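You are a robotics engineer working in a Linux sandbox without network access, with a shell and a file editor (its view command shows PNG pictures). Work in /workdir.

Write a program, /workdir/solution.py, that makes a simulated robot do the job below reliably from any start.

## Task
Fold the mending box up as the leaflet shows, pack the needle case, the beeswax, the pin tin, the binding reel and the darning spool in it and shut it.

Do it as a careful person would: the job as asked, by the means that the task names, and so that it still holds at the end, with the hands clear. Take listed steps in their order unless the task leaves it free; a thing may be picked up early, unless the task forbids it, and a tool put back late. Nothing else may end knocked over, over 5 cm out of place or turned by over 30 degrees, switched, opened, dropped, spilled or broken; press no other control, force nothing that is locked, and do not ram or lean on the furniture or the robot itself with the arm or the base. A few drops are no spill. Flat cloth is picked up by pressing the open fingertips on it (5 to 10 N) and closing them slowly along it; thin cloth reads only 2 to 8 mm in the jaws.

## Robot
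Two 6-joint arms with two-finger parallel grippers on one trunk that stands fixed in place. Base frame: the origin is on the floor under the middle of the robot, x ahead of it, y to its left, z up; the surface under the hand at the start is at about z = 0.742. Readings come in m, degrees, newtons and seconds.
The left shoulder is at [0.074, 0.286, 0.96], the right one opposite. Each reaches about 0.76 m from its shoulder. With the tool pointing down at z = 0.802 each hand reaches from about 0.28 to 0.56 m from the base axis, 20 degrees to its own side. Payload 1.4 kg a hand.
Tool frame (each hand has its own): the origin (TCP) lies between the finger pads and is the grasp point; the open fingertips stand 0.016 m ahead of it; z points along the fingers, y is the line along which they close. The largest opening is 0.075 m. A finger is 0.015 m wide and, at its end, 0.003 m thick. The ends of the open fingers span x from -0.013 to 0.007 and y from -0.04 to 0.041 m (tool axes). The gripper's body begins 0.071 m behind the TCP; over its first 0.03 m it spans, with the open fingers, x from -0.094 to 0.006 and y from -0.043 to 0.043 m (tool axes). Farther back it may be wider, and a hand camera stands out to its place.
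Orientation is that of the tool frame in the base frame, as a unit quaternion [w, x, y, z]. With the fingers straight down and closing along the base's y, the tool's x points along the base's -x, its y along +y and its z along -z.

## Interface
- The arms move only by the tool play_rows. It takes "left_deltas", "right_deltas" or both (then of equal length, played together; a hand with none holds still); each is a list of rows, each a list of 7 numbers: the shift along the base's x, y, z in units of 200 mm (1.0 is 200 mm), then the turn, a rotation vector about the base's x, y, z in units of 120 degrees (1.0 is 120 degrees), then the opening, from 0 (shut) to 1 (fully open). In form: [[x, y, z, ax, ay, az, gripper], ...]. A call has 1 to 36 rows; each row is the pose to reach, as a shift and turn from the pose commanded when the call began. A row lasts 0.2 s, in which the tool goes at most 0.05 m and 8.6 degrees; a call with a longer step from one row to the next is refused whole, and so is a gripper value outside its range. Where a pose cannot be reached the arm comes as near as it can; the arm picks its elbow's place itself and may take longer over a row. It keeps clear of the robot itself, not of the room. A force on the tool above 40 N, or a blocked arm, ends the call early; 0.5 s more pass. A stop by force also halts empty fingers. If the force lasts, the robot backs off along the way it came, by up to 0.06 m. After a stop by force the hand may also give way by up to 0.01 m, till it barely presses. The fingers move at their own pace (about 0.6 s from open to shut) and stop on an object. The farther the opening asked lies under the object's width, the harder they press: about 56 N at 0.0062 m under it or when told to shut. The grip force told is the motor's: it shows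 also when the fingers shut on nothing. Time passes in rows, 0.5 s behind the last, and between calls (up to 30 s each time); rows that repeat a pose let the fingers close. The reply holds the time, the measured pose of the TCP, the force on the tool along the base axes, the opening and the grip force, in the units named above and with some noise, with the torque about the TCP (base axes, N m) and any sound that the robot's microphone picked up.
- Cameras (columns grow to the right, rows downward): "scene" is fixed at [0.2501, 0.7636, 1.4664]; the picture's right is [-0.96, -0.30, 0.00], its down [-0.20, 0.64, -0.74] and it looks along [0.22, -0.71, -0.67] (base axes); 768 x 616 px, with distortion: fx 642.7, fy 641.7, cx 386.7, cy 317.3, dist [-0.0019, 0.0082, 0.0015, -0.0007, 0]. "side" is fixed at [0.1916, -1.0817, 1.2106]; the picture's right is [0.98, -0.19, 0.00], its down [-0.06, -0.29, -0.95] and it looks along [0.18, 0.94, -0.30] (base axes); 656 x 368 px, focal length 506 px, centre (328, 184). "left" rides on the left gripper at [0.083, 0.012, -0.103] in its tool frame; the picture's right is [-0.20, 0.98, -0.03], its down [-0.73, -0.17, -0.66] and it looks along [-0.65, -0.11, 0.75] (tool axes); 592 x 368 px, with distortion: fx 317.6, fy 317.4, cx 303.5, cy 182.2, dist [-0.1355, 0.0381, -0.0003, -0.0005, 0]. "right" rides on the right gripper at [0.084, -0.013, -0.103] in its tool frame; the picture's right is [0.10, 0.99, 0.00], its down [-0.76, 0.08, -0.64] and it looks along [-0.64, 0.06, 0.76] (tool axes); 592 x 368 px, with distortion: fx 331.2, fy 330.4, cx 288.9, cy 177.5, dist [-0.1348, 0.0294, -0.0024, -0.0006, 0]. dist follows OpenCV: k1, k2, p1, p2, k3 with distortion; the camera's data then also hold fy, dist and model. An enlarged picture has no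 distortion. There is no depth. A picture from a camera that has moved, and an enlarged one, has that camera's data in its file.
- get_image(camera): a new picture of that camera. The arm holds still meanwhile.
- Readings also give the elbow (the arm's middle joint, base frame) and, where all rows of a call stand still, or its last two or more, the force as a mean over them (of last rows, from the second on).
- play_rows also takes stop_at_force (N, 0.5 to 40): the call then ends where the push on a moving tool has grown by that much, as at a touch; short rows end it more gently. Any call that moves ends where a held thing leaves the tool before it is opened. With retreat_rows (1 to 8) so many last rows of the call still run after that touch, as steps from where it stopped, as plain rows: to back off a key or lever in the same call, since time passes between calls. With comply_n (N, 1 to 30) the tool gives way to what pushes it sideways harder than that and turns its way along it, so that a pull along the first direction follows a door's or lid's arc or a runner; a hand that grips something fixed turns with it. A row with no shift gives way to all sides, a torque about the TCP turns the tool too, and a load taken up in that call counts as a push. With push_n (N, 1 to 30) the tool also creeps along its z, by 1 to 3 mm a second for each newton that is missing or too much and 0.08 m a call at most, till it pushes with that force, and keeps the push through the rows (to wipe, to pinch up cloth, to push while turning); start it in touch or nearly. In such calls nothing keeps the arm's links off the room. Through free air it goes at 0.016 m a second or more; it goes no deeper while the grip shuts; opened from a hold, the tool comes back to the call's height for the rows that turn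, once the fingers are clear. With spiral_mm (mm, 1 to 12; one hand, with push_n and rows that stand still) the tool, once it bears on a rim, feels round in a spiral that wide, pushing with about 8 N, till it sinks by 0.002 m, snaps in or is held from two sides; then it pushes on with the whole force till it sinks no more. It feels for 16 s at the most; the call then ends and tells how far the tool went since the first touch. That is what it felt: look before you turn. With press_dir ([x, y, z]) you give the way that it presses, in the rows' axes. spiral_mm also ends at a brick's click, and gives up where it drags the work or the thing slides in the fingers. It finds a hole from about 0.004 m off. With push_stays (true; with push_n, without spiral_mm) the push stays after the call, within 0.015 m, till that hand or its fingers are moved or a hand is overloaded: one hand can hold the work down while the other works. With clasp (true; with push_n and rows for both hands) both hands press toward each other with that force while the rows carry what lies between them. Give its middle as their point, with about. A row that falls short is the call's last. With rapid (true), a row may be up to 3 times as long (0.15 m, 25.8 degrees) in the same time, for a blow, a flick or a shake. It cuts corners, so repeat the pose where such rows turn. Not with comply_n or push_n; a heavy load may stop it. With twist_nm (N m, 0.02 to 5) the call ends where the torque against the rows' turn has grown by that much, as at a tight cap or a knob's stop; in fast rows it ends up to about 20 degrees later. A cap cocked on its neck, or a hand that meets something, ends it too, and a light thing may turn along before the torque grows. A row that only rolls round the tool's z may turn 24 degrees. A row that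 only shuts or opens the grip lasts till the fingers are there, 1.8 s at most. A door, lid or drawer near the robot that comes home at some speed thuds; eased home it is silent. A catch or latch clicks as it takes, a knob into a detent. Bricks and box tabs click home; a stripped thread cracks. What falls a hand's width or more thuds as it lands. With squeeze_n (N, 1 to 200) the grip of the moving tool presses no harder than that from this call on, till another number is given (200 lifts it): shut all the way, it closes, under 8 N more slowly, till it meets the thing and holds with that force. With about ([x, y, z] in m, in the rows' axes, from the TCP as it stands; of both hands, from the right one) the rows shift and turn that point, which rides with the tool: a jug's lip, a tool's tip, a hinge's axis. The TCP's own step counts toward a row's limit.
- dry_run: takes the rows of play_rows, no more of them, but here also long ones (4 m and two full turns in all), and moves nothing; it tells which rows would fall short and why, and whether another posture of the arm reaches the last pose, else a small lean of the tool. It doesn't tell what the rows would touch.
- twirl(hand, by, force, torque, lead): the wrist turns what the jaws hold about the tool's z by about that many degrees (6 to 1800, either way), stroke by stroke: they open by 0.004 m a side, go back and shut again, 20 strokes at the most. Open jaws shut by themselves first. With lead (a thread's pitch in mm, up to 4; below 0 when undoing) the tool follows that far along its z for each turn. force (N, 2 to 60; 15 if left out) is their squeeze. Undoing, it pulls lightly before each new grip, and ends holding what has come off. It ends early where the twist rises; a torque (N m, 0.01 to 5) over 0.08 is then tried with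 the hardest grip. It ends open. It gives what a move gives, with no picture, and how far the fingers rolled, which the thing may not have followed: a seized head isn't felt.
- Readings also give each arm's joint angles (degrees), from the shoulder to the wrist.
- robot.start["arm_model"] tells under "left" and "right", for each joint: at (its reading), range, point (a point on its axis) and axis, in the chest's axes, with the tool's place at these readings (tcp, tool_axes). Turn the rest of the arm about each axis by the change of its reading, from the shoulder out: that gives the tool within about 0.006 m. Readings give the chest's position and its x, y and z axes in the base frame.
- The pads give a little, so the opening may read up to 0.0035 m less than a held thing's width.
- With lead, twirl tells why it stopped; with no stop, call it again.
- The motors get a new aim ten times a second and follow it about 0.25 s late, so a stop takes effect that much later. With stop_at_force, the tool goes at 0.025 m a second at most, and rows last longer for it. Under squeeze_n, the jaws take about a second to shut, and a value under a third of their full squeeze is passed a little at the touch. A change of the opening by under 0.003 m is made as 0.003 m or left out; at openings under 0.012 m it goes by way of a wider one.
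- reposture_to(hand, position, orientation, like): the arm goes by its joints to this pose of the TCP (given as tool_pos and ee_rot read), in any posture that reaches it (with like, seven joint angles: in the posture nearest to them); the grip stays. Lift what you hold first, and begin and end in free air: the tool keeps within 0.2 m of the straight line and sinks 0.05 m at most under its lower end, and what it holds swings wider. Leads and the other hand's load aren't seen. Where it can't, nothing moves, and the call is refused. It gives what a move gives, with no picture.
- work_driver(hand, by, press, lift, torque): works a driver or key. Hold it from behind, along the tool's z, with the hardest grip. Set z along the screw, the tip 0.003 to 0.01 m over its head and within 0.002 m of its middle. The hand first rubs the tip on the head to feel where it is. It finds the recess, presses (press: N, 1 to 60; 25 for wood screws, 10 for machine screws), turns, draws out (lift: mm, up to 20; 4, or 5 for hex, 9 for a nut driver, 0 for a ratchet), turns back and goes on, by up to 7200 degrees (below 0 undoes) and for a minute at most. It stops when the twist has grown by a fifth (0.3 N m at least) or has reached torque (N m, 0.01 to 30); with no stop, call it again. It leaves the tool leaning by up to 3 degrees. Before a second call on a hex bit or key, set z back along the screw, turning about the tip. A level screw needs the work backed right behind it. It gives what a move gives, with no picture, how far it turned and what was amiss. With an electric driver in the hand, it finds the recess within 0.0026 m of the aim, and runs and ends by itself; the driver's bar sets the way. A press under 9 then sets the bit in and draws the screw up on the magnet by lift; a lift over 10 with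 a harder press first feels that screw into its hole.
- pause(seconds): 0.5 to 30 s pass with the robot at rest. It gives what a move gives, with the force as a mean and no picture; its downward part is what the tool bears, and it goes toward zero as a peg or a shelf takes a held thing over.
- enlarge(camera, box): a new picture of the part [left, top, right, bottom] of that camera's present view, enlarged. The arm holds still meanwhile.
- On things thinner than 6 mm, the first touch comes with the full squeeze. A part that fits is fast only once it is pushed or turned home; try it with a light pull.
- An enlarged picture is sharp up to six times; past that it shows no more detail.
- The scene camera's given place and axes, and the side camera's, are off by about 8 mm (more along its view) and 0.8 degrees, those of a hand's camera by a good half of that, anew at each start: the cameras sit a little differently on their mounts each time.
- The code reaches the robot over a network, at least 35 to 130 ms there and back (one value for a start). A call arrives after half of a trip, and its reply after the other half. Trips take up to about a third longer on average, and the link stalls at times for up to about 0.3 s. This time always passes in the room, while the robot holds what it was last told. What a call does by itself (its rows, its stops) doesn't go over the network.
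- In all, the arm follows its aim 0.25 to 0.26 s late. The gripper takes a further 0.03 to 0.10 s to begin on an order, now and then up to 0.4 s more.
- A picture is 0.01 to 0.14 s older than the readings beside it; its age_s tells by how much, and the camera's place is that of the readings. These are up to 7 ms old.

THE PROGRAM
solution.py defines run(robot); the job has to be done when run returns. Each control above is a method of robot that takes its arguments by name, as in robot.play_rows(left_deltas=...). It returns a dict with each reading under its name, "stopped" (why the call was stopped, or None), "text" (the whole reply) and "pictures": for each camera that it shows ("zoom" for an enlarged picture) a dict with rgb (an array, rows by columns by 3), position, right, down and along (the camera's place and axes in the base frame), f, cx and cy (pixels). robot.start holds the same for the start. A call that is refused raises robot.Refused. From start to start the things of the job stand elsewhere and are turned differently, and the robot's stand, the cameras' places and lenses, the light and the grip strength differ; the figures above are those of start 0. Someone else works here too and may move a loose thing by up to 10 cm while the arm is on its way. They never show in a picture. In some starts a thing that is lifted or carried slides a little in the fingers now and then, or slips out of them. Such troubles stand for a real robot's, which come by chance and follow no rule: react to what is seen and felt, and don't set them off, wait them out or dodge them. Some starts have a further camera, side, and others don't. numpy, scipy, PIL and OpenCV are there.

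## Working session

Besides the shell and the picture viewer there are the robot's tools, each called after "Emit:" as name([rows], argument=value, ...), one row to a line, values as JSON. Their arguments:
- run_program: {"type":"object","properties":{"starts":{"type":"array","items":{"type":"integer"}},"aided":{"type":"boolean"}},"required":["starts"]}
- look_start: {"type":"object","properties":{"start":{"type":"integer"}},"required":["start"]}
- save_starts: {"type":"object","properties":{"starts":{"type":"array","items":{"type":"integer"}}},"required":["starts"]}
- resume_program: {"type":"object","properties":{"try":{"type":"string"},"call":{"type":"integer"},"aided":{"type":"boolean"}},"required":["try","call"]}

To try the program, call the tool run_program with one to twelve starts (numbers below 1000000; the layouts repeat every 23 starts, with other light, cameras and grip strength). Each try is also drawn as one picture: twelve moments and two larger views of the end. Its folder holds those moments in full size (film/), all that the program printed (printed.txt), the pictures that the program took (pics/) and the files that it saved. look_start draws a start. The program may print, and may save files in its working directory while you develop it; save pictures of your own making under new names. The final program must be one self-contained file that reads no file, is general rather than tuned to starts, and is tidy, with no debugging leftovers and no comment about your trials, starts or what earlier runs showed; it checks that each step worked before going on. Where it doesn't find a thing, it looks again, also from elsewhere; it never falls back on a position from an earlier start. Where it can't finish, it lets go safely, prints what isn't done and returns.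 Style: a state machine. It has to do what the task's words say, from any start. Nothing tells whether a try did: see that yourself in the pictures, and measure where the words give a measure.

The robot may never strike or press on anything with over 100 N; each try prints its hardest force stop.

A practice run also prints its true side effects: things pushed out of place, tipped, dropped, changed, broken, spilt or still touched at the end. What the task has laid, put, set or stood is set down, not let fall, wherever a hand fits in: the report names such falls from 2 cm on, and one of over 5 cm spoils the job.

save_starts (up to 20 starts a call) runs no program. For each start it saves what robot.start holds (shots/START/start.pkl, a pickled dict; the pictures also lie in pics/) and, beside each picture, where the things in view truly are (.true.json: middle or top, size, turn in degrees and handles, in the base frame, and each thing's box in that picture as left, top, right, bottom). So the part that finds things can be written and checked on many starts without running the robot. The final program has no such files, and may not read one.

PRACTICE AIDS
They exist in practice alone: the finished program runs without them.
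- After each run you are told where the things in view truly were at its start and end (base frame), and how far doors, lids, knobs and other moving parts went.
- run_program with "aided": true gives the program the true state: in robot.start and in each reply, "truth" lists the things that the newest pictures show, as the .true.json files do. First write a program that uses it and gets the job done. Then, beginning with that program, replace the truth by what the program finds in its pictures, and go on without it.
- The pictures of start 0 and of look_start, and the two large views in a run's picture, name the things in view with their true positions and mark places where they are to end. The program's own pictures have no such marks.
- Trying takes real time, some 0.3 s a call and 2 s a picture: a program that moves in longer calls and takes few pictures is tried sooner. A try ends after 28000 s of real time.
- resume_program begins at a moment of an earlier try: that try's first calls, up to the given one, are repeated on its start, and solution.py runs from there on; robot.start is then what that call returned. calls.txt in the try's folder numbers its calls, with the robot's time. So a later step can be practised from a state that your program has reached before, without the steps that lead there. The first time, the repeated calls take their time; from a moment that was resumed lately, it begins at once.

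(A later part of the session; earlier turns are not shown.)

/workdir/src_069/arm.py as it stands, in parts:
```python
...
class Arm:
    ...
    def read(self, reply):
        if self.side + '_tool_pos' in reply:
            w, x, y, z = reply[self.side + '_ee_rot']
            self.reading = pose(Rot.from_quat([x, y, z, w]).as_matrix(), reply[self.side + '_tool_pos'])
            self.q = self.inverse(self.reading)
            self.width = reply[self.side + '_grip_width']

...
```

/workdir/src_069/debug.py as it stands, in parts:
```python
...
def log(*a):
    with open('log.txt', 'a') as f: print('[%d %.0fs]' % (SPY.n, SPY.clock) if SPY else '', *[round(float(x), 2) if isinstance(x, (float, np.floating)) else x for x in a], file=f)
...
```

Emit:
run_program(starts=[305,309,310,311,312,313,314,315,316,317], aided=true)

```text
start 305: the program ran to its end; ended at 1962 s after 1145 calls; force stops 0; side effects: none; picture: runs/071_start305/film.png
truly, at the start (base frame, m): mending box middle [0.344, 0.243, 0.74], turned -102.0 degrees; needle case middle [0.4, -0.188, 0.756], turned -132.0 degrees; mending box inside top [0.346, 0.243, 0.742], turned -102.0 degrees; beeswax middle [0.408, -0.084, 0.757], turned 165.0 degrees; pin tin middle [0.487, -0.129, 0.758], turned 168.0 degrees; binding reel middle [0.539, -0.154, 0.758], turned -106.0 degrees; darning spool middle [0.471, -0.178, 0.763], turned -79.0 degrees; notions board middle [0.458, -0.152, 0.743], turned -99.0 degrees; mending box right side middle [0.32, 0.133, 0.74], turned to 0.0 degrees (shut 90.0, open 0.0); mending box right front ear middle [0.222, 0.154, 0.74], turned to -0.0 degrees (shut 90.0, open 0.0); mending box right back ear middle [0.416, 0.112, 0.74], turned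 to 0.0 degrees (shut 90.0, open 0.0); mending box front wall middle [0.248, 0.264, 0.74], turned to -0.0 degrees (shut 90.0, open 0.0); mending box wall top middle [0.224, 0.27, 0.74], turned to -0.0 degrees (shut 90.0, open 0.0); mending box back wall middle [0.44, 0.223, 0.74], turned to -0.0 degrees (shut 90.0, open 0.0); mending box inner wall middle [0.2, 0.275, 0.74], turned to 0.0 degrees (shut 90.0, open 0.0); mending box left side middle [0.368, 0.354, 0.74], turned to 0.0 degrees (shut 90.0, open 0.0)
truly, at the end (base frame, m): mending box middle [0.374, 0.31, 0.74], turned 176.0 degrees; needle case middle [0.399, -0.188, 0.756], turned -132.0 degrees; mending box inside top [0.374, 0.308, 0.742], turned 176.0 degrees; beeswax middle [0.408, -0.084, 0.757], turned 165.0 degrees; pin tin middle [0.487, -0.129, 0.758], turned 168.0 degrees; binding reel middle [0.539, -0.154, 0.758], turned -106.0 degrees; darning spool middle [0.471, -0.178, 0.763], turned -79.0 degrees; mending box right front ear middle [0.313, 0.388, 0.764], turned to 89.9 degrees (shut 90.0, open 0.0); mending box right side middle [0.281, 0.316, 0.762], turned to 84.2 degrees (shut 90.0, open 0.0); mending box inner wall middle [0.38, 0.396, 0.792], turned to 66.9 degrees (shut 90.0, open 0.0); mending box wall top middle [0.381, 0.413, 0.778], turned to 30.0 degrees (shut 90.0, open 0.0); mending box front wall middle [0.38, 0.4, 0.757], turned to 52.3 degrees (shut 90.0, open 0.0); mending box right back ear middle [0.3, 0.24, 0.764], turned to 85.2 degrees (shut 90.0, open 0.0); mending box left front ear middle [0.445, 0.379, 0.764], turned to 89.6 degrees (shut 90.0, open 0.0)
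truly, parts that move: mending box right side turns from 90 (shut) to 0 (open) degrees: 0 at the start, -0.5 to 141 on the way, 84.2 at the end; mending box right front ear turns from 90 (shut) to 0 (open) degrees: -0 at the start, -0.8 to 152.7 on the way, 89.9 at the end; mending box right back ear turns from 90 (shut) to 0 (open) degrees: 0 at the start, -8.6 to 144.8 on the way, 85.2 at the end; mending box front wall turns from 90 (shut) to 0 (open) degrees: -0 at the start, -0 to 92.2 on the way, 52.3 at the end; mending box wall top turns from 90 (shut) to 0 (open) degrees: -0 at the start, -1.7 to 85.9 on the way, 30 at the end; mending box back wall turns from 90 (shut) to 0 (open) degrees: -0 at the start, -1.2 to 2.5 on the way, -0 at the end; mending box inner wall turns from 90 (shut) to 0 (open) degrees: 0 at the start, 0 to 114 on the way, 66.9 at the end; mending box left side turns from 90 (shut) to 0 (open) degrees: 0 at the start, 0 to 142.7 on the way, 85 at the end
Not done: lock the front wall, press the tabs home, raise the back wall, fold the wings and the flap, pack the items, shut the lid.
Trouble in trying to lock the front wall: the card is jammed.
Trouble in trying to lock the front wall: the fingers missed the card.
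Trouble in trying to lock the front wall: the double wall does not close.

start 309: the program ran to its end; ended at 1701 s after 1060 calls; force stops 0; side effects: none; picture: runs/071_start309/film.png
truly, at the start (base frame, m): mending box middle [0.317, 0.232, 0.734], turned -84.0 degrees; needle case middle [0.552, -0.022, 0.751], turned -51.0 degrees; mending box inside top [0.319, 0.232, 0.736], turned -84.0 degrees; beeswax middle [0.541, -0.077, 0.752], turned -2.0 degrees; pin tin middle [0.478, -0.106, 0.752], turned -105.0 degrees; binding reel middle [0.379, -0.046, 0.751], turned -17.0 degrees; darning spool middle [0.479, 0.012, 0.757], turned -45.0 degrees; mending box back wall middle [0.415, 0.243, 0.734], turned to -0.0 degrees (shut 90.0, open 0.0); mending box right side middle [0.33, 0.12, 0.734], turned to 0.0 degrees (shut 90.0, open 0.0); mending box front wall middle [0.219, 0.221, 0.734], turned to -0.0 degrees (shut 90.0, open 0.0); mending box right back ear middle [0.426, 0.131, 0.734], turned to 0.0 degrees (shut 90.0, open 0.0); mending box left side middle [0.304, 0.345, 0.734], turned to 0.0 degrees (shut 90.0, open 0.0); mending box wall top middle [0.195, 0.218, 0.734], turned to -0.0 degrees (shut 90.0, open 0.0); mending box right front ear middle [0.23, 0.109, 0.734], turned to -0.0 degrees (shut 90.0, open 0.0); mending box left back ear middle [0.402, 0.355, 0.734], turned to 0.0 degrees (shut 90.0, open 0.0); mending box inner wall middle [0.17, 0.216, 0.734], turned to -0.0 degrees (shut 90.0, open 0.0)
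truly, at the end (base frame, m): mending box middle [0.381, 0.214, 0.734], turned -151.0 degrees; needle case middle [0.38, 0.213, 0.745], turned 30.0 degrees; mending box inside top [0.382, 0.213, 0.736], turned -151.0 degrees; beeswax middle [0.439, 0.211, 0.746], turned -90.0 degrees; pin tin middle [0.329, 0.216, 0.745], turned -106.0 degrees; binding reel middle [0.406, 0.258, 0.745], turned -63.0 degrees; darning spool middle [0.355, 0.163, 0.751], turned -59.0 degrees; mending box wall top middle [0.345, 0.279, 0.778], turned to 81.6 degrees (shut 90.0, open 0.0); mending box right front ear middle [0.288, 0.247, 0.756], turned to 89.5 degrees (shut 90.0, open 0.0); mending box front wall middle [0.343, 0.281, 0.756], turned to 89.4 degrees (shut 90.0, open 0.0); mending box inner wall middle [0.347, 0.275, 0.757], turned to 97.4 degrees (shut 90.0, open 0.0); mending box lid flap middle [0.349, 0.271, 0.756], turned to 85.6 degrees (shut 90.0, open 0.0); mending box left front ear middle [0.401, 0.31, 0.756], turned to 89.5 degrees (shut 90.0, open 0.0); mending box lid middle [0.384, 0.208, 0.775], turned to 94.1 degrees (shut 90.0, open 0.0); mending box right side middle [0.301, 0.17, 0.756], turned to 89.4 degrees (shut 90.0, open 0.0); mending box right lid wing middle [0.307, 0.168, 0.759], turned to 88.6 degrees (shut 90.0, open 0.0)
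truly, parts that move: mending box back wall turns from 90 (shut) to 0 (open) degrees: -0 at the start, -1 to 90.6 on the way, 87.4 at the end; mending box right side turns from 90 (shut) to 0 (open) degrees: 0 at the start, 0 to 144.5 on the way, 89.4 at the end; mending box front wall turns from 90 (shut) to 0 (open) degrees: -0 at the start, -0.3 to 90.8 on the way, 89.4 at the end; mending box right back ear turns from 90 (shut) to 0 (open) degrees: 0 at the start, -16.5 to 149.5 on the way, 89.9 at the end; mending box left side turns from 90 (shut) to 0 (open) degrees: 0 at the start, 0 to 145.3 on the way, 89.4 at the end; mending box wall top turns from 90 (shut) to 0 (open) degrees: -0 at the start, -0 to 98.5 on the way, 81.6 at the end; mending box right front ear turns from 90 (shut) to 0 (open) degrees: -0 at the start, -7.5 to 153.6 on the way, 89.5 at the end; mending box left back ear turns from 90 (shut) to 0 (open) degrees: 0 at the start, -19.1 to 153.5 on the way, 90 at the end
The box is folded, packed and shut.

start 310: the program ran to its end; ended at 1760 s after 978 calls; force stops 0; side effects: none; picture: runs/071_start310/film.png
truly, at the start (base frame, m): mending box middle [0.456, 0.195, 0.739], turned 23.0 degrees; needle case middle [0.401, -0.169, 0.756], turned -127.0 degrees; mending box inside top [0.456, 0.197, 0.741], turned 23.0 degrees; beeswax middle [0.445, -0.09, 0.756], turned -89.0 degrees; pin tin middle [0.504, -0.153, 0.757], turned 37.0 degrees; binding reel middle [0.549, -0.236, 0.756], turned -59.0 degrees; darning spool middle [0.472, -0.214, 0.762], turned 128.0 degrees; mending box left side middle [0.352, 0.151, 0.739], turned to 0.0 degrees (shut 90.0, open 0.0); mending box left front ear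 middle [0.391, 0.059, 0.739], turned to -0.0 degrees (shut 90.0, open 0.0); mending box left back ear middle [0.314, 0.241, 0.739], turned to 0.0 degrees (shut 90.0, open 0.0); mending box front wall middle [0.495, 0.105, 0.739], turned to -0.0 degrees (shut 90.0, open 0.0); mending box left lid wing middle [0.286, 0.334, 0.739], turned to 0.0 degrees (shut 90.0, open 0.0); mending box wall top middle [0.504, 0.082, 0.739], turned to -0.0 degrees (shut 90.0, open 0.0); mending box back wall middle [0.418, 0.286, 0.739], turned to -0.0 degrees (shut 90.0, open 0.0); mending box inner wall middle [0.514, 0.059, 0.739], turned to 0.0 degrees (shut 90.0, open 0.0); mending box lid middle [0.382, 0.371, 0.739], turned to 0.0 degrees (shut 90.0, open 0.0)
truly, at the end (base frame, m): mending box middle [0.334, 0.091, 0.739], turned -156.0 degrees; needle case middle [0.389, 0.081, 0.75], turned -96.0 degrees; mending box inside top [0.334, 0.09, 0.741], turned -156.0 degrees; beeswax middle [0.303, 0.042, 0.751], turned -155.0 degrees; pin tin middle [0.28, 0.095, 0.752], turned 46.0 degrees; binding reel middle [0.332, 0.088, 0.751], turned 10.0 degrees; darning spool middle [0.366, 0.133, 0.757], turned 92.0 degrees; mending box wall top middle [0.304, 0.159, 0.783], turned to 82.0 degrees (shut 90.0, open 0.0); mending box front wall middle [0.302, 0.162, 0.761], turned to 89.4 degrees (shut 90.0, open 0.0)
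truly, parts that move: mending box left side turns from 90 (shut) to 0 (open) degrees: 0 at the start, -0.2 to 144.4 on the way, 89.4 at the end; mending box left front ear turns from 90 (shut) to 0 (open) degrees: -0 at the start, -7.3 to 156 on the way, 89.5 at the end; mending box left back ear turns from 90 (shut) to 0 (open) degrees: 0 at the start, -15 to 150 on the way, 90 at the end; mending box front wall turns from 90 (shut) to 0 (open) degrees: -0 at the start, -0 to 91 on the way, 89.4 at the end; mending box left lid wing turns from 90 (shut) to 0 (open) degrees: 0 at the start, 0 to 145.1 on the way, 87.4 at the end; mending box wall top turns from 90 (shut) to 0 (open) degrees: -0 at the start, -0 to 98.7 on the way, 82 at the end; mending box back wall turns from 90 (shut) to 0 (open) degrees: -0 at the start, -1.1 to 90.6 on the way, 87.5 at the end; mending box inner wall turns from 90 (shut) to 0 (open) degrees: 0 at the start, 0 to 110 on the way, 97.1 at the end
The box is folded, packed and shut.

start 311: the program ran to its end; ended at 1698 s after 1053 calls; force stops 0; side effects: none; picture: runs/071_start311/film.png
truly, at the start (base frame, m): mending box middle [0.426, 0.171, 0.733], turned 3.0 degrees; needle case middle [0.516, -0.272, 0.751], turned -38.0 degrees; mending box inside top [0.426, 0.172, 0.735], turned 3.0 degrees; beeswax middle [0.582, -0.306, 0.751], turned -44.0 degrees; pin tin middle [0.568, -0.16, 0.752], turned -144.0 degrees; binding reel middle [0.49, -0.198, 0.751], turned -115.0 degrees; darning spool middle [0.578, -0.217, 0.757], turned -13.0 degrees; mending box left front ear middle [0.318, 0.065, 0.733], turned to -0.0 degrees (shut 90.0, open 0.0); mending box left side middle [0.313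, 0.166, 0.733], turned to 0.0 degrees (shut 90.0, open 0.0); mending box wall top middle [0.432, 0.048, 0.733], turned to -0.0 degrees (shut 90.0, open 0.0); mending box inner wall middle [0.433, 0.023, 0.733], turned to 0.0 degrees (shut 90.0, open 0.0); mending box front wall middle [0.43, 0.073, 0.733], turned to -0.0 degrees (shut 90.0, open 0.0); notions board middle [0.553, -0.228, 0.737], turned -8.0 degrees; mending box left back ear middle [0.309, 0.263, 0.733], turned to 0.0 degrees (shut 90.0, open 0.0); mending box right front ear middle [0.543, 0.076, 0.733], turned to -0.0 degrees (shut 90.0, open 0.0); mending box back wall middle [0.422, 0.269, 0.733], turned to -0.0 degrees (shut 90.0, open 0.0)
truly, at the end (base frame, m): mending box middle [0.338, 0.119, 0.733], turned -11.0 degrees; mending box inside top [0.338, 0.121, 0.735], turned -11.0 degrees; binding reel middle [0.378, 0.086, 0.744], turned -127.0 degrees; darning spool middle [0.29, 0.105, 0.751], turned 20.0 degrees; mending box left back ear middle [0.286, 0.204, 0.755], turned to 89.6 degrees (shut 90.0, open 0.0)
truly, parts that move: mending box left front ear turns from 90 (shut) to 0 (open) degrees: -0 at the start, -19.1 to 153.6 on the way, 89.5 at the end; mending box left side turns from 90 (shut) to 0 (open) degrees: 0 at the start, -0.4 to 144.5 on the way, 89.5 at the end; mending box wall top turns from 90 (shut) to 0 (open) degrees: -0 at the start, -0 to 98.7 on the way, 80.6 at the end; mending box inner wall turns from 90 (shut) to 0 (open) degrees: 0 at the start, 0 to 109.8 on the way, 98.3 at the end; mending box front wall turns from 90 (shut) to 0 (open) degrees: -0 at the start, -0.1 to 90.8 on the way, 89.4 at the end; mending box left back ear turns from 90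 (shut) to 0 (open) degrees: 0 at the start, -16 to 151.2 on the way, 89.6 at the end; mending box right front ear turns from 90 (shut) to 0 (open) degrees: -0 at the start, -6 to 148.1 on the way, 89.5 at the end; mending box back wall turns from 90 (shut) to 0 (open) degrees: -0 at the start, -1.1 to 90.6 on the way, 87.2 at the end
The box is folded, packed and shut.

start 312: the program ran to its end; ended at 1652 s after 1034 calls; force stops 0; side effects: none; picture: runs/071_start312/film.png
truly, at the start (base frame, m): mending box middle [0.473, 0.153, 0.747], turned 33.0 degrees; needle case middle [0.399, -0.18, 0.763], turned 40.0 degrees; mending box inside top [0.472, 0.155, 0.748], turned 33.0 degrees; beeswax middle [0.412, -0.118, 0.764], turned -23.0 degrees; pin tin middle [0.474, -0.137, 0.764], turned -2.0 degrees; binding reel middle [0.525, -0.177, 0.764], turned -115.0 degrees; darning spool middle [0.453, -0.211, 0.768], turned -62.0 degrees; mending box left back ear middle [0.325, 0.173, 0.747], turned to 0.0 degrees (shut 90.0, open 0.0); mending box left side middle [0.378, 0.091, 0.747], turned to 0.0 degrees (shut 90.0, open 0.0); mending box left front ear middle [0.434, 0.007, 0.747], turned to -0.0 degrees (shut 90.0, open 0.0); mending box left lid wing middle [0.28, 0.259, 0.747], turned to 0.0 degrees (shut 90.0, open 0.0); mending box back wall middle [0.419, 0.235, 0.747], turned to -0.0 degrees (shut 90.0, open 0.0); mending box lid middle [0.368, 0.313, 0.747], turned to -0.0 degrees (shut 90.0, open 0.0); mending box front wall middle [0.527, 0.071, 0.747], turned to -0.0 degrees (shut 90.0, open 0.0); mending box wall top middle [0.541, 0.051, 0.747], turned to -0.0 degrees (shut 90.0, open 0.0); mending box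 inner wall middle [0.554, 0.03, 0.747], turned to 0.0 degrees (shut 90.0, open 0.0)
truly, at the end (base frame, m): mending box middle [0.426, 0.079, 0.747], turned 41.0 degrees; needle case middle [0.479, 0.088, 0.757], turned 41.0 degrees; mending box inside top [0.425, 0.08, 0.748], turned 41.0 degrees; beeswax middle [0.44, 0.133, 0.758], turned 161.0 degrees; pin tin middle [0.372, 0.071, 0.758], turned -68.0 degrees; binding reel middle [0.408, 0.029, 0.758], turned 60.0 degrees; darning spool middle [0.423, 0.079, 0.762], turned -127.0 degrees; mending box right back ear middle [0.429, 0.179, 0.769], turned to 89.9 degrees (shut 90.0, open 0.0); mending box back wall middle [0.376, 0.137, 0.769], turned to 90.5 degrees (shut 90.0, open 0.0)
truly, parts that move: mending box left back ear turns from 90 (shut) to 0 (open) degrees: 0 at the start, -13.4 to 147.6 on the way, 90 at the end; mending box left side turns from 90 (shut) to 0 (open) degrees: 0 at the start, -0.5 to 143.2 on the way, 88.7 at the end; mending box left front ear turns from 90 (shut) to 0 (open) degrees: -0 at the start, -1 to 155.6 on the way, 89.5 at the end; mending box left lid wing turns from 90 (shut) to 0 (open) degrees: 0 at the start, 0 to 146.3 on the way, 87.4 at the end; mending box back wall turns from 90 (shut) to 0 (open) degrees: -0 at the start, -1.1 to 90.6 on the way, 90.5 at the end; mending box lid turns from 90 (shut) to 0 (open) degrees: -0 at the start, -1.7 to 91.3 on the way, 91.3 at the end; mending box front wall turns from 90 (shut) to 0 (open) degrees: -0 at the start, -0 to 91.3 on the way, 89.4 at the end; mending box wall top turns from 90 (shut) to 0 (open) degrees: -0 at the start, -0 to 98.2 on the way, 80.8 at the end
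The box is folded, packed and shut.

start 313: the program ran to its end; ended at 1715 s after 1016 calls; force stops 0; side effects: none; picture: runs/071_start313/film.png
truly, at the start (base frame, m): mending box middle [0.38, 0.154, 0.745], turned -36.0 degrees; needle case middle [0.476, -0.129, 0.76], turned -119.0 degrees; mending box inside top [0.381, 0.156, 0.746], turned -36.0 degrees; beeswax middle [0.421, -0.1, 0.762], turned 120.0 degrees; pin tin middle [0.404, -0.264, 0.763], turned 38.0 degrees; binding reel middle [0.463, -0.225, 0.761], turned 106.0 degrees; darning spool middle [0.368, -0.212, 0.766], turned 19.0 degrees; mending box front wall middle [0.322, 0.075, 0.745], turned to -0.0 degrees (shut 90.0, open 0.0); mending box wall top middle [0.307, 0.055, 0.745], turned to -0.0 degrees (shut 90.0, open 0.0); mending box inner wall middle [0.293, 0.035, 0.745], turned to 0.0 degrees (shut 90.0, open 0.0); notions board middle [0.432, -0.185, 0.748], turned 160.0 degrees; mending box right front ear middle [0.412, 0.006, 0.745], turned to -0.0 degrees (shut 90.0, open 0.0); mending box left front ear middle [0.23, 0.14, 0.745], turned to -0.0 degrees (shut 90.0, open 0.0); mending box right side middle [0.472, 0.087, 0.745], turned to 0.0 degrees (shut 90.0, open 0.0); mending box left side middle [0.289, 0.221, 0.745], turned to 0.0 degrees (shut 90.0, open 0.0); mending box back wall middle [0.439, 0.233, 0.745], turned to -0.0 degrees (shut 90.0, open 0.0)
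truly, at the end (base frame, m): mending box middle [0.399, 0.078, 0.745], turned 33.0 degrees; needle case middle [0.376, 0.032, 0.755], turned -149.0 degrees; mending box inside top [0.398, 0.08, 0.746], turned 33.0 degrees; beeswax middle [0.345, 0.08, 0.756], turned -147.0 degrees; pin tin middle [0.421, 0.133, 0.758], turned 148.0 degrees; binding reel middle [0.451, 0.082, 0.756], turned -160.0 degrees; darning spool middle [0.397, 0.077, 0.761], turned 97.0 degrees; mending box back wall middle [0.356, 0.143, 0.767], turned to 86.6 degrees (shut 90.0, open 0.0); mending box right back ear middle [0.415, 0.177, 0.767], turned to 89.3 degrees (shut 90.0, open 0.0); mending box left back ear middle [0.302, 0.103, 0.767], turned to 89.3 degrees (shut 90.0, open 0.0); notions board middle [0.432, -0.185, 0.748], turned 160.0 degrees
truly, parts that move: mending box front wall turns from 90 (shut) to 0 (open) degrees: -0 at the start, -0 to 91.1 on the way, 89.4 at the end; mending box wall top turns from 90 (shut) to 0 (open) degrees: -0 at the start, -0 to 98.6 on the way, 82.5 at the end; mending box inner wall turns from 90 (shut) to 0 (open) degrees: 0 at the start, 0 to 110 on the way, 96.5 at the end; mending box right front ear turns from 90 (shut) to 0 (open) degrees: -0 at the start, -1.1 to 161.6 on the way, 89.5 at the end; mending box left front ear turns from 90 (shut) to 0 (open) degrees: -0 at the start, -7.6 to 150 on the way, 89.5 at the end; mending box right side turns from 90 (shut) to 0 (open) degrees: 0 at the start, 0 to 142.6 on the way, 89.4 at the end; mending box left side turns from 90 (shut) to 0 (open) degrees: 0 at the start, 0 to 144.4 on the way, 88.7 at the end; mending box back wall turns from 90 (shut) to 0 (open) degrees: -0 at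 the start, -1.1 to 90.6 on the way, 86.6 at the end
The box is folded, packed and shut.

start 314: the program ran to its end; ended at 1488 s after 940 calls; force stops 0; side effects: none; picture: runs/071_start314/film.png
truly, at the start (base frame, m): mending box middle [0.429, 0.131, 0.738], turned -84.0 degrees; needle case middle [0.561, -0.161, 0.755], turned -140.0 degrees; mending box inside top [0.431, 0.131, 0.74], turned -84.0 degrees; beeswax middle [0.521, -0.253, 0.755], turned -96.0 degrees; pin tin middle [0.437, -0.237, 0.756], turned -166.0 degrees; binding reel middle [0.414, -0.116, 0.756], turned 93.0 degrees; darning spool middle [0.47, -0.139, 0.76], turned 156.0 degrees; mending box wall top middle [0.307, 0.117, 0.738], turned to -0.0 degrees (shut 90.0, open 0.0); mending box front wall middle [0.331, 0.12, 0.738], turned to -0.0 degrees (shut 90.0, open 0.0); mending box inner wall middle [0.282, 0.115, 0.738], turned to 0.0 degrees (shut 90.0, open 0.0); mending box right front ear middle [0.342, 0.008, 0.738], turned to -0.0 degrees (shut 90.0, open 0.0); mending box left front ear middle [0.317, 0.232, 0.738], turned to -0.0 degrees (shut 90.0, open 0.0); mending box right side middle [0.442, 0.019, 0.738], turned to 0.0 degrees (shut 90.0, open 0.0); mending box left side middle [0.416, 0.244, 0.738], turned to 0.0 degrees (shut 90.0, open 0.0); mending box back wall middle [0.527, 0.142, 0.738], turned to -0.0 degrees (shut 90.0, open 0.0); notions board middle [0.486, -0.185, 0.741], turned 50.0 degrees
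truly, at the end (base frame, m): mending box middle [0.382, 0.163, 0.738], turned 154.0 degrees; needle case middle [0.327, 0.161, 0.749], turned -86.0 degrees; mending box inside top [0.381, 0.162, 0.74], turned 154.0 degrees; beeswax middle [0.412, 0.119, 0.749], turned -56.0 degrees; binding reel middle [0.436, 0.166, 0.75], turned -132.0 degrees; darning spool middle [0.382, 0.163, 0.754], turned 143.0 degrees; mending box right front ear middle [0.355, 0.257, 0.76], turned to 89.5 degrees (shut 90.0, open 0.0); mending box right side middle [0.299, 0.203, 0.76], turned to 89.5 degrees (shut 90.0, open 0.0); mending box right lid wing middle [0.301, 0.197, 0.763], turned to 87.5 degrees (shut 90.0, open 0.0); mending box wall top middle [0.414, 0.229, 0.782], turned to 80.3 degrees (shut 90.0, open 0.0); mending box front wall middle [0.415, 0.232, 0.76], turned to 89.4 degrees (shut 90.0, open 0.0); mending box inner wall middle [0.412, 0.226, 0.762], turned to 98.6 degrees (shut 90.0, open 0.0); mending box lid flap middle [0.41, 0.222, 0.759], turned to 85.5 degrees (shut 90.0, open 0.0); mending box lid middle [0.379, 0.157, 0.779], turned to 94.2 degrees (shut 90.0, open 0.0); mending box right back ear middle [0.29, 0.126, 0.76], turned to 90.4 degrees (shut 90.0, open 0.0)
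truly, parts that move: mending box wall top turns from 90 (shut) to 0 (open) degrees: -0 at the start, -0 to 97.8 on the way, 80.3 at the end; mending box front wall turns from 90 (shut) to 0 (open) degrees: -0 at the start, -0 to 91.1 on the way, 89.4 at the end; mending box inner wall turns from 90 (shut) to 0 (open) degrees: 0 at the start, 0 to 108 on the way, 98.6 at the end; mending box right front ear turns from 90 (shut) to 0 (open) degrees: -0 at the start, -10.6 to 145.6 on the way, 89.5 at the end; mending box left front ear turns from 90 (shut) to 0 (open) degrees: -0 at the start, -21 to 148.9 on the way, 89.7 at the end; mending box right side turns from 90 (shut) to 0 (open) degrees: 0 at the start, 0 to 142.5 on the way, 89.5 at the end; mending box left side turns from 90 (shut) to 0 (open) degrees: 0 at the start, 0 to 145.2 on the way, 89.5 at the end; mending box back wall turns from 90 (shut) to 0 (open) degrees: -0 at the start, -1.1 to 90.6 on the way, 87.8 at the end
The box is folded, packed and shut.

start 315: the program ran to its end; ended at 1812 s after 1071 calls; force stops 0; side effects: none; picture: runs/071_start315/film.png
truly, at the start (base frame, m): mending box middle [0.405, 0.317, 0.732], turned 12.0 degrees; needle case middle [0.405, -0.019, 0.749], turned -128.0 degrees; mending box inside top [0.404, 0.318, 0.734], turned 12.0 degrees; beeswax middle [0.389, 0.054, 0.75], turned 118.0 degrees; pin tin middle [0.328, -0.003, 0.75], turned -63.0 degrees; binding reel middle [0.269, -0.001, 0.75], turned -15.0 degrees; darning spool middle [0.316, 0.072, 0.756], turned -108.0 degrees; mending box left back ear middle [0.274, 0.388, 0.732], turned to 0.0 degrees (shut 90.0, open 0.0); mending box left side middle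 [0.294, 0.293, 0.732], turned to 0.0 degrees (shut 90.0, open 0.0); mending box back wall middle [0.384, 0.413, 0.732], turned to -0.0 degrees (shut 90.0, open 0.0); mending box left lid wing middle [0.263, 0.484, 0.732], turned to 0.0 degrees (shut 90.0, open 0.0); mending box lid middle [0.364, 0.503, 0.732], turned to 0.0 degrees (shut 90.0, open 0.0); mending box left front ear middle [0.316, 0.195, 0.732], turned to -0.0 degrees (shut 90.0, open 0.0); mending box front wall middle [0.426, 0.22, 0.732], turned to -0.0 degrees (shut 90.0, open 0.0); mending box right back ear middle [0.494, 0.436, 0.732], turned to 0.0 degrees (shut 90.0, open 0.0); mending box right side middle [0.515, 0.34, 0.732], turned to 0.0 degrees (shut 90.0, open 0.0)
truly, at the end (base frame, m): mending box middle [0.382, 0.269, 0.732], turned -147.0 degrees; needle case middle [0.38, 0.262, 0.743], turned 32.0 degrees; mending box inside top [0.383, 0.267, 0.734], turned -147.0 degrees; beeswax middle [0.406, 0.311, 0.744], turned -29.0 degrees; pin tin middle [0.357, 0.216, 0.744], turned 15.0 degrees; binding reel middle [0.327, 0.265, 0.744], turned 93.0 degrees; darning spool middle [0.435, 0.265, 0.75], turned 15.0 degrees; mending box right side middle [0.305, 0.219, 0.754], turned to 89.7 degrees (shut 90.0, open 0.0); mending box right lid wing middle [0.311, 0.217, 0.755], turned to 87.5 degrees (shut 90.0, open 0.0); mending box right front ear middle [0.288, 0.296, 0.754], turned to 89.5 degrees (shut 90.0, open 0.0); mending box wall top middle [0.342, 0.331, 0.776], turned to 83.9 degrees (shut 90.0, open 0.0); mending box lid middle [0.386, 0.263, 0.772], turned to 95.4 degrees (shut 90.0, open 0.0); mending box inner wall middle [0.344, 0.328, 0.755], turned to 95.1 degrees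 (shut 90.0, open 0.0); mending box front wall middle [0.34, 0.334, 0.754], turned to 89.3 degrees (shut 90.0, open 0.0); mending box lid flap middle [0.347, 0.324, 0.751], turned to 84.2 degrees (shut 90.0, open 0.0); mending box right back ear middle [0.365, 0.171, 0.754], turned to 89.5 degrees (shut 90.0, open 0.0)
truly, parts that move: mending box left back ear turns from 90 (shut) to 0 (open) degrees: 0 at the start, -17.4 to 152 on the way, 89.5 at the end; mending box left side turns from 90 (shut) to 0 (open) degrees: 0 at the start, -0.3 to 144.5 on the way, 89.7 at the end; mending box back wall turns from 90 (shut) to 0 (open) degrees: -0 at the start, -1.8 to 90.6 on the way, 87.2 at the end; mending box left lid wing turns from 90 (shut) to 0 (open) degrees: 0 at the start, 0 to 147.5 on the way, 87.7 at the end; mending box lid turns from 90 (shut) to 0 (open) degrees: 0 at the start, -1.5 to 95.4 on the way, 95.4 at the end; mending box left front ear turns from 90 (shut) to 0 (open) degrees: -0 at the start, -19 to 154.2 on the way, 89.5 at the end; mending box front wall turns from 90 (shut) to 0 (open) degrees: -0 at the start, -0 to 91.5 on the way, 89.3 at the end; mending box right back ear turns from 90 (shut) to 0 (open) degrees: 0 at the start, -13 to 155.2 on the way, 89.5 at the end
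The box is folded, packed and shut.

start 316: the program ran to its end; ended at 1626 s after 976 calls; force stops 0; side effects: none; picture: runs/071_start316/film.png
truly, at the start (base frame, m): mending box middle [0.341, 0.143, 0.747], turned -96.0 degrees; needle case middle [0.351, -0.123, 0.764], turned -152.0 degrees; mending box inside top [0.342, 0.143, 0.748], turned -96.0 degrees; beeswax middle [0.426, -0.11, 0.764], turned 164.0 degrees; pin tin middle [0.451, -0.177, 0.765], turned 144.0 degrees; binding reel middle [0.448, -0.232, 0.765], turned -92.0 degrees; darning spool middle [0.366, -0.196, 0.768], turned -109.0 degrees; mending box right side middle [0.329, 0.03, 0.747], turned to 0.0 degrees (shut 90.0, open 0.0); mending box right front ear middle [0.229, 0.041, 0.747], turned to -0.0 degrees (shut 90.0, open 0.0); mending box front wall middle [0.243, 0.153, 0.747], turned to -0.0 degrees (shut 90.0, open 0.0); mending box wall top middle [0.218, 0.156, 0.747], turned to -0.0 degrees (shut 90.0, open 0.0); mending box right back ear middle [0.426, 0.02, 0.747], turned to 0.0 degrees (shut 90.0, open 0.0); mending box back wall middle [0.438, 0.132, 0.747], turned to -0.0 degrees (shut 90.0, open 0.0); mending box inner wall middle [0.194, 0.159, 0.747], turned to 0.0 degrees (shut 90.0, open 0.0); mending box left side middle [0.353, 0.255, 0.747], turned to 0.0 degrees (shut 90.0, open 0.0); mending box left front ear middle [0.253, 0.266, 0.747], turned to -0.0 degrees (shut 90.0, open 0.0)
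truly, at the end (base frame, m): mending box middle [0.381, 0.237, 0.747], turned -145.0 degrees; needle case middle [0.439, 0.235, 0.758], turned -85.0 degrees; mending box inside top [0.382, 0.235, 0.748], turned -145.0 degrees; beeswax middle [0.379, 0.23, 0.758], turned -145.0 degrees; pin tin middle [0.352, 0.176, 0.759], turned -107.0 degrees; binding reel middle [0.329, 0.231, 0.759], turned 18.0 degrees; darning spool middle [0.396, 0.275, 0.763], turned 1.0 degrees; mending box wall top middle [0.339, 0.297, 0.79], turned to 83.9 degrees (shut 90.0, open 0.0); mending box front wall middle [0.337, 0.3, 0.768], turned to 89.3 degrees (shut 90.0, open 0.0); mending box right front ear middle [0.286, 0.26, 0.768], turned to 89.5 degrees (shut 90.0, open 0.0); mending box inner wall middle [0.342, 0.294, 0.769], turned to 95.1 degrees (shut 90.0, open 0.0); mending box lid flap middle [0.344, 0.29, 0.769], turned to 85.3 degrees (shut 90.0, open 0.0); mending box left front ear middle [0.392, 0.334, 0.768], turned to 89.5 degrees (shut 90.0, open 0.0); mending box lid middle [0.385, 0.231, 0.788], turned to 94.3 degrees (shut 90.0, open 0.0); mending box right side middle [0.306, 0.184, 0.768], turned to 89.4 degrees (shut 90.0, open 0.0); mending box right lid wing middle [0.312, 0.183, 0.771], turned to 88.5 degrees (shut 90.0, open 0.0)
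truly, parts that move: mending box right side turns from 90 (shut) to 0 (open) degrees: 0 at the start, 0 to 142 on the way, 89.4 at the end; mending box right front ear turns from 90 (shut) to 0 (open) degrees: -0 at the start, -9.9 to 150.6 on the way, 89.5 at the end; mending box front wall turns from 90 (shut) to 0 (open) degrees: -0 at the start, -0 to 90.8 on the way, 89.3 at the end; mending box wall top turns from 90 (shut) to 0 (open) degrees: -0 at the start, -0 to 98.6 on the way, 83.9 at the end; mending box right back ear turns from 90 (shut) to 0 (open) degrees: 0 at the start, -12.7 to 154.3 on the way, 89.5 at the end; mending box back wall turns from 90 (shut) to 0 (open) degrees: -0 at the start, -1.1 to 90.6 on the way, 87.2 at the end; mending box inner wall turns from 90 (shut) to 0 (open) degrees: 0 at the start, 0 to 109.7 on the way, 95.1 at the end; mending box left side turns from 90 (shut) to 0 (open) degrees: 0 at the start, 0 to 144.5 on the way, 89.4 at the end
The box is folded, packed and shut.

start 317: the program ran to its end; ended at 2054 s after 1234 calls; force stops 0; side effects: none; picture: runs/071_start317/film.png
truly, at the start (base frame, m): mending box middle [0.409, 0.192, 0.742], turned -49.0 degrees; needle case middle [0.517, -0.211, 0.759], turned -22.0 degrees; mending box inside top [0.41, 0.193, 0.743], turned -49.0 degrees; beeswax middle [0.515, -0.129, 0.759], turned 44.0 degrees; pin tin middle [0.575, -0.125, 0.76], turned -82.0 degrees; binding reel middle [0.665, -0.204, 0.76], turned 63.0 degrees; darning spool middle [0.608, -0.204, 0.763], turned -128.0 degrees; mending box inner wall middle [0.298, 0.095, 0.742], turned to 0.0 degrees (shut 90.0, open 0.0); mending box wall top middle [0.316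, 0.111, 0.742], turned to -0.0 degrees (shut 90.0, open 0.0); mending box front wall middle [0.335, 0.127, 0.742], turned to -0.0 degrees (shut 90.0, open 0.0); mending box right front ear middle [0.408, 0.041, 0.742], turned to -0.0 degrees (shut 90.0, open 0.0); mending box left front ear middle [0.259, 0.211, 0.742], turned to -0.0 degrees (shut 90.0, open 0.0); mending box right side middle [0.483, 0.106, 0.742], turned to 0.0 degrees (shut 90.0, open 0.0); mending box left side middle [0.335, 0.277, 0.742], turned to 0.0 degrees (shut 90.0, open 0.0); mending box back wall middle [0.483, 0.256, 0.742], turned to -0.0 degrees (shut 90.0, open 0.0); mending box right back ear middle [0.557, 0.171, 0.742], turned to 0.0 degrees (shut 90.0, open 0.0)
truly, at the end (base frame, m): mending box middle [0.357, 0.172, 0.742], turned -153.0 degrees; needle case middle [0.413, 0.165, 0.753], turned -65.0 degrees; mending box inside top [0.357, 0.17, 0.743], turned -153.0 degrees; beeswax middle [0.387, 0.217, 0.753], turned 26.0 degrees; pin tin middle [0.301, 0.173, 0.754], turned -54.0 degrees; binding reel middle [0.371, 0.142, 0.754], turned 119.0 degrees; darning spool middle [0.325, 0.125, 0.757], turned 166.0 degrees; mending box wall top middle [0.324, 0.237, 0.785], turned to 83.0 degrees (shut 90.0, open 0.0); mending box right front ear middle [0.266, 0.208, 0.764], turned to 89.5 degrees (shut 90.0, open 0.0); mending box front wall middle [0.322, 0.24, 0.764], turned to 89.4 degrees (shut 90.0, open 0.0); mending box inner wall middle [0.325, 0.234, 0.765], turned to 96.0 degrees (shut 90.0, open 0.0); mending box lid flap middle [0.327, 0.23, 0.764], turned to 85.4 degrees (shut 90.0, open 0.0); mending box left front ear middle [0.381, 0.266, 0.764], turned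 to 89.5 degrees (shut 90.0, open 0.0)
truly, parts that move: mending box inner wall turns from 90 (shut) to 0 (open) degrees: 0 at the start, 0 to 108.8 on the way, 96 at the end; mending box wall top turns from 90 (shut) to 0 (open) degrees: -0 at the start, -0 to 98.8 on the way, 83 at the end; mending box front wall turns from 90 (shut) to 0 (open) degrees: -0 at the start, -0.3 to 90.9 on the way, 89.4 at the end; mending box right front ear turns from 90 (shut) to 0 (open) degrees: -0 at the start, -7.1 to 153.7 on the way, 89.5 at the end; mending box left front ear turns from 90 (shut) to 0 (open) degrees: -0 at the start, -21.8 to 159 on the way, 89.5 at the end; mending box right side turns from 90 (shut) to 0 (open) degrees: 0 at the start, -0.2 to 144.4 on the way, 89.4 at the end; mending box left side turns from 90 (shut) to 0 (open) degrees: 0 at the start, 0 to 145.5 on the way, 89.4 at the end; mending box back wall turns from 90 (shut) to 0 (open) degrees: -0 at the start, -1.1 to 90.6 on the way, 87.4 at the end
The box is folded, packed and shut.
```

```bash
cd /workdir; cat > tuck.sh <<'EOS'
#!/bin/bash
for d in runs/$1_start*; do [ -f $d/log.txt ] || continue; python3 - $d <<'EOF'
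import sys,re
L=open(sys.argv[1]+'/log.txt').read().splitlines()
idx=[i for i,l in enumerate(L) if '== tucking' in l]
for i in idx:
    out=[]
    for l in L[i+1:i+22]:
        m=re.search(r'\. (tuck|free|shut|press) err \[(.*?)\] F \S+ w \S+(.*)',l)
        if m:
            d=dict(re.findall(r'(\w+)=(-?\d+)/',m[3]))
            out.append(m[1][0]+':%s,%s,%s'%(d.get('back','-'),d.get('lid','-'),d.get('flap','-')))
        if 'REPLY' in l: out.append('!')
        if '==' in l: break
    print(sys.argv[1][5:],' '.join(L[i].split()[4:8]),' '.join(out))
EOF
done
EOS
chmod +x tuck.sh; ./tuck.sh 071; grep -H "STUCK" runs/071_*/log.txt | cut -c6-160; grep -n "== rolling" runs/071_start305/log.txt
```

```text
071_start309 left x=0 skew=0 flip=-1 t:-,64,67 t:86,70,84 t:85,75,93 t:86,80,109 t:86,85,113 f:86,84,91 f:86,84,90 f:86,84,90 s:-,94,86 p:-,94,86
071_start310 left x=-25 skew=-15 flip=-1 t:-,64,64 t:-,66,83 t:-,71,100 t:86,79,111 t:-,85,115 f:-,83,91 f:-,84,91 f:-,84,90 s:-,94,86 p:-,94,86
071_start311 right x=0 skew=-15 flip=-1 t:-,-,71 t:86,70,84 t:85,76,92 t:86,80,102 t:86,86,105 f:86,86,90 f:86,86,90 f:86,86,90 s:-,94,85 p:-,94,85
071_start312 right x=0 skew=-30 flip=1 t:-,64,72 t:-,66,88 t:-,71,104 t:-,76,116 t:-,80,123 f:-,78,114 f:-,79,96 f:-,80,96 s:-,91,90 p:-,91,89
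071_start313 right x=0 skew=-15 flip=1 t:-,64,74 t:-,66,91 t:85,75,100 t:85,79,115 t:-,79,129 f:-,75,119 f:-,77,96 f:-,77,96 s:-,92,88 p:-,92,88
071_start314 left x=0 skew=45 flip=-1 t:-,64,67 t:-,66,88 t:-,70,101 t:-,76,113 t:-,83,116 f:-,84,91 f:86,84,90 f:86,84,90 s:-,94,86 p:-,94,86
071_start315 left x=0 skew=0 flip=-1 t:-,63,66 t:-,67,87 t:87,74,96 t:85,79,104 t:86,85,107 f:86,83,90 f:86,83,90 f:86,83,90 s:87,94,86 p:87,95,84
071_start316 left x=0 skew=-15 flip=-1 t:-,64,67 t:-,69,85 t:85,76,93 t:85,79,113 t:86,85,111 f:86,83,90 f:86,83,90 f:86,84,90 s:-,94,86 p:-,94,86
071_start317 left x=0 skew=-15 flip=-1 t:-,64,68 t:-,68,87 t:85,75,94 t:85,80,114 t:86,85,116 f:87,83,92 f:86,83,91 f:86,84,90 s:88,94,86 p:88,94,86
071_start305/log.txt:[594 949s] STUCK lock the front wall the card is jammed
071_start305/log.txt:[682 1110s] STUCK lock the front wall the card is jammed
071_start305/log.txt:[790 1304s] STUCK lock the front wall the fingers missed the card
071_start305/log.txt:[891 1484s] STUCK lock the front wall the double wall does not close
071_start305/log.txt:[985 1649s] STUCK lock the front wall the fingers missed the card
071_start309/log.txt:[910 1493s] STUCK pack the items the fingers missed the binding reel
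071_start311/log.txt:[816 1353s] STUCK pack the items the fingers missed the beeswax
071_start317/log.txt:[882 1499s] STUCK pack the items the right hand cannot reach
071_start317/log.txt:[905 1538s] STUCK pack the items the right hand cannot reach
071_start317/log.txt:[960 1633s] STUCK pack the items the right hand cannot reach
136:[555 921s] == rolling left x=0 skew=0 flip=1 tilt=30 0.48
169:[655 1089s] == rolling left x=0 skew=0 flip=1 tilt=30 0.37
199:[759 1284s] == rolling left x=0 skew=0 flip=1 tilt=30 0.61
230:[852 1450s] == rolling left x=0 skew=0 flip=1 tilt=30 0.6
264:[950 1624s] == rolling left x=0 skew=0 flip=1 tilt=30 0.55
294:[1047 1799s] == rolling left x=0 skew=0 flip=1 tilt=30 0.53
```

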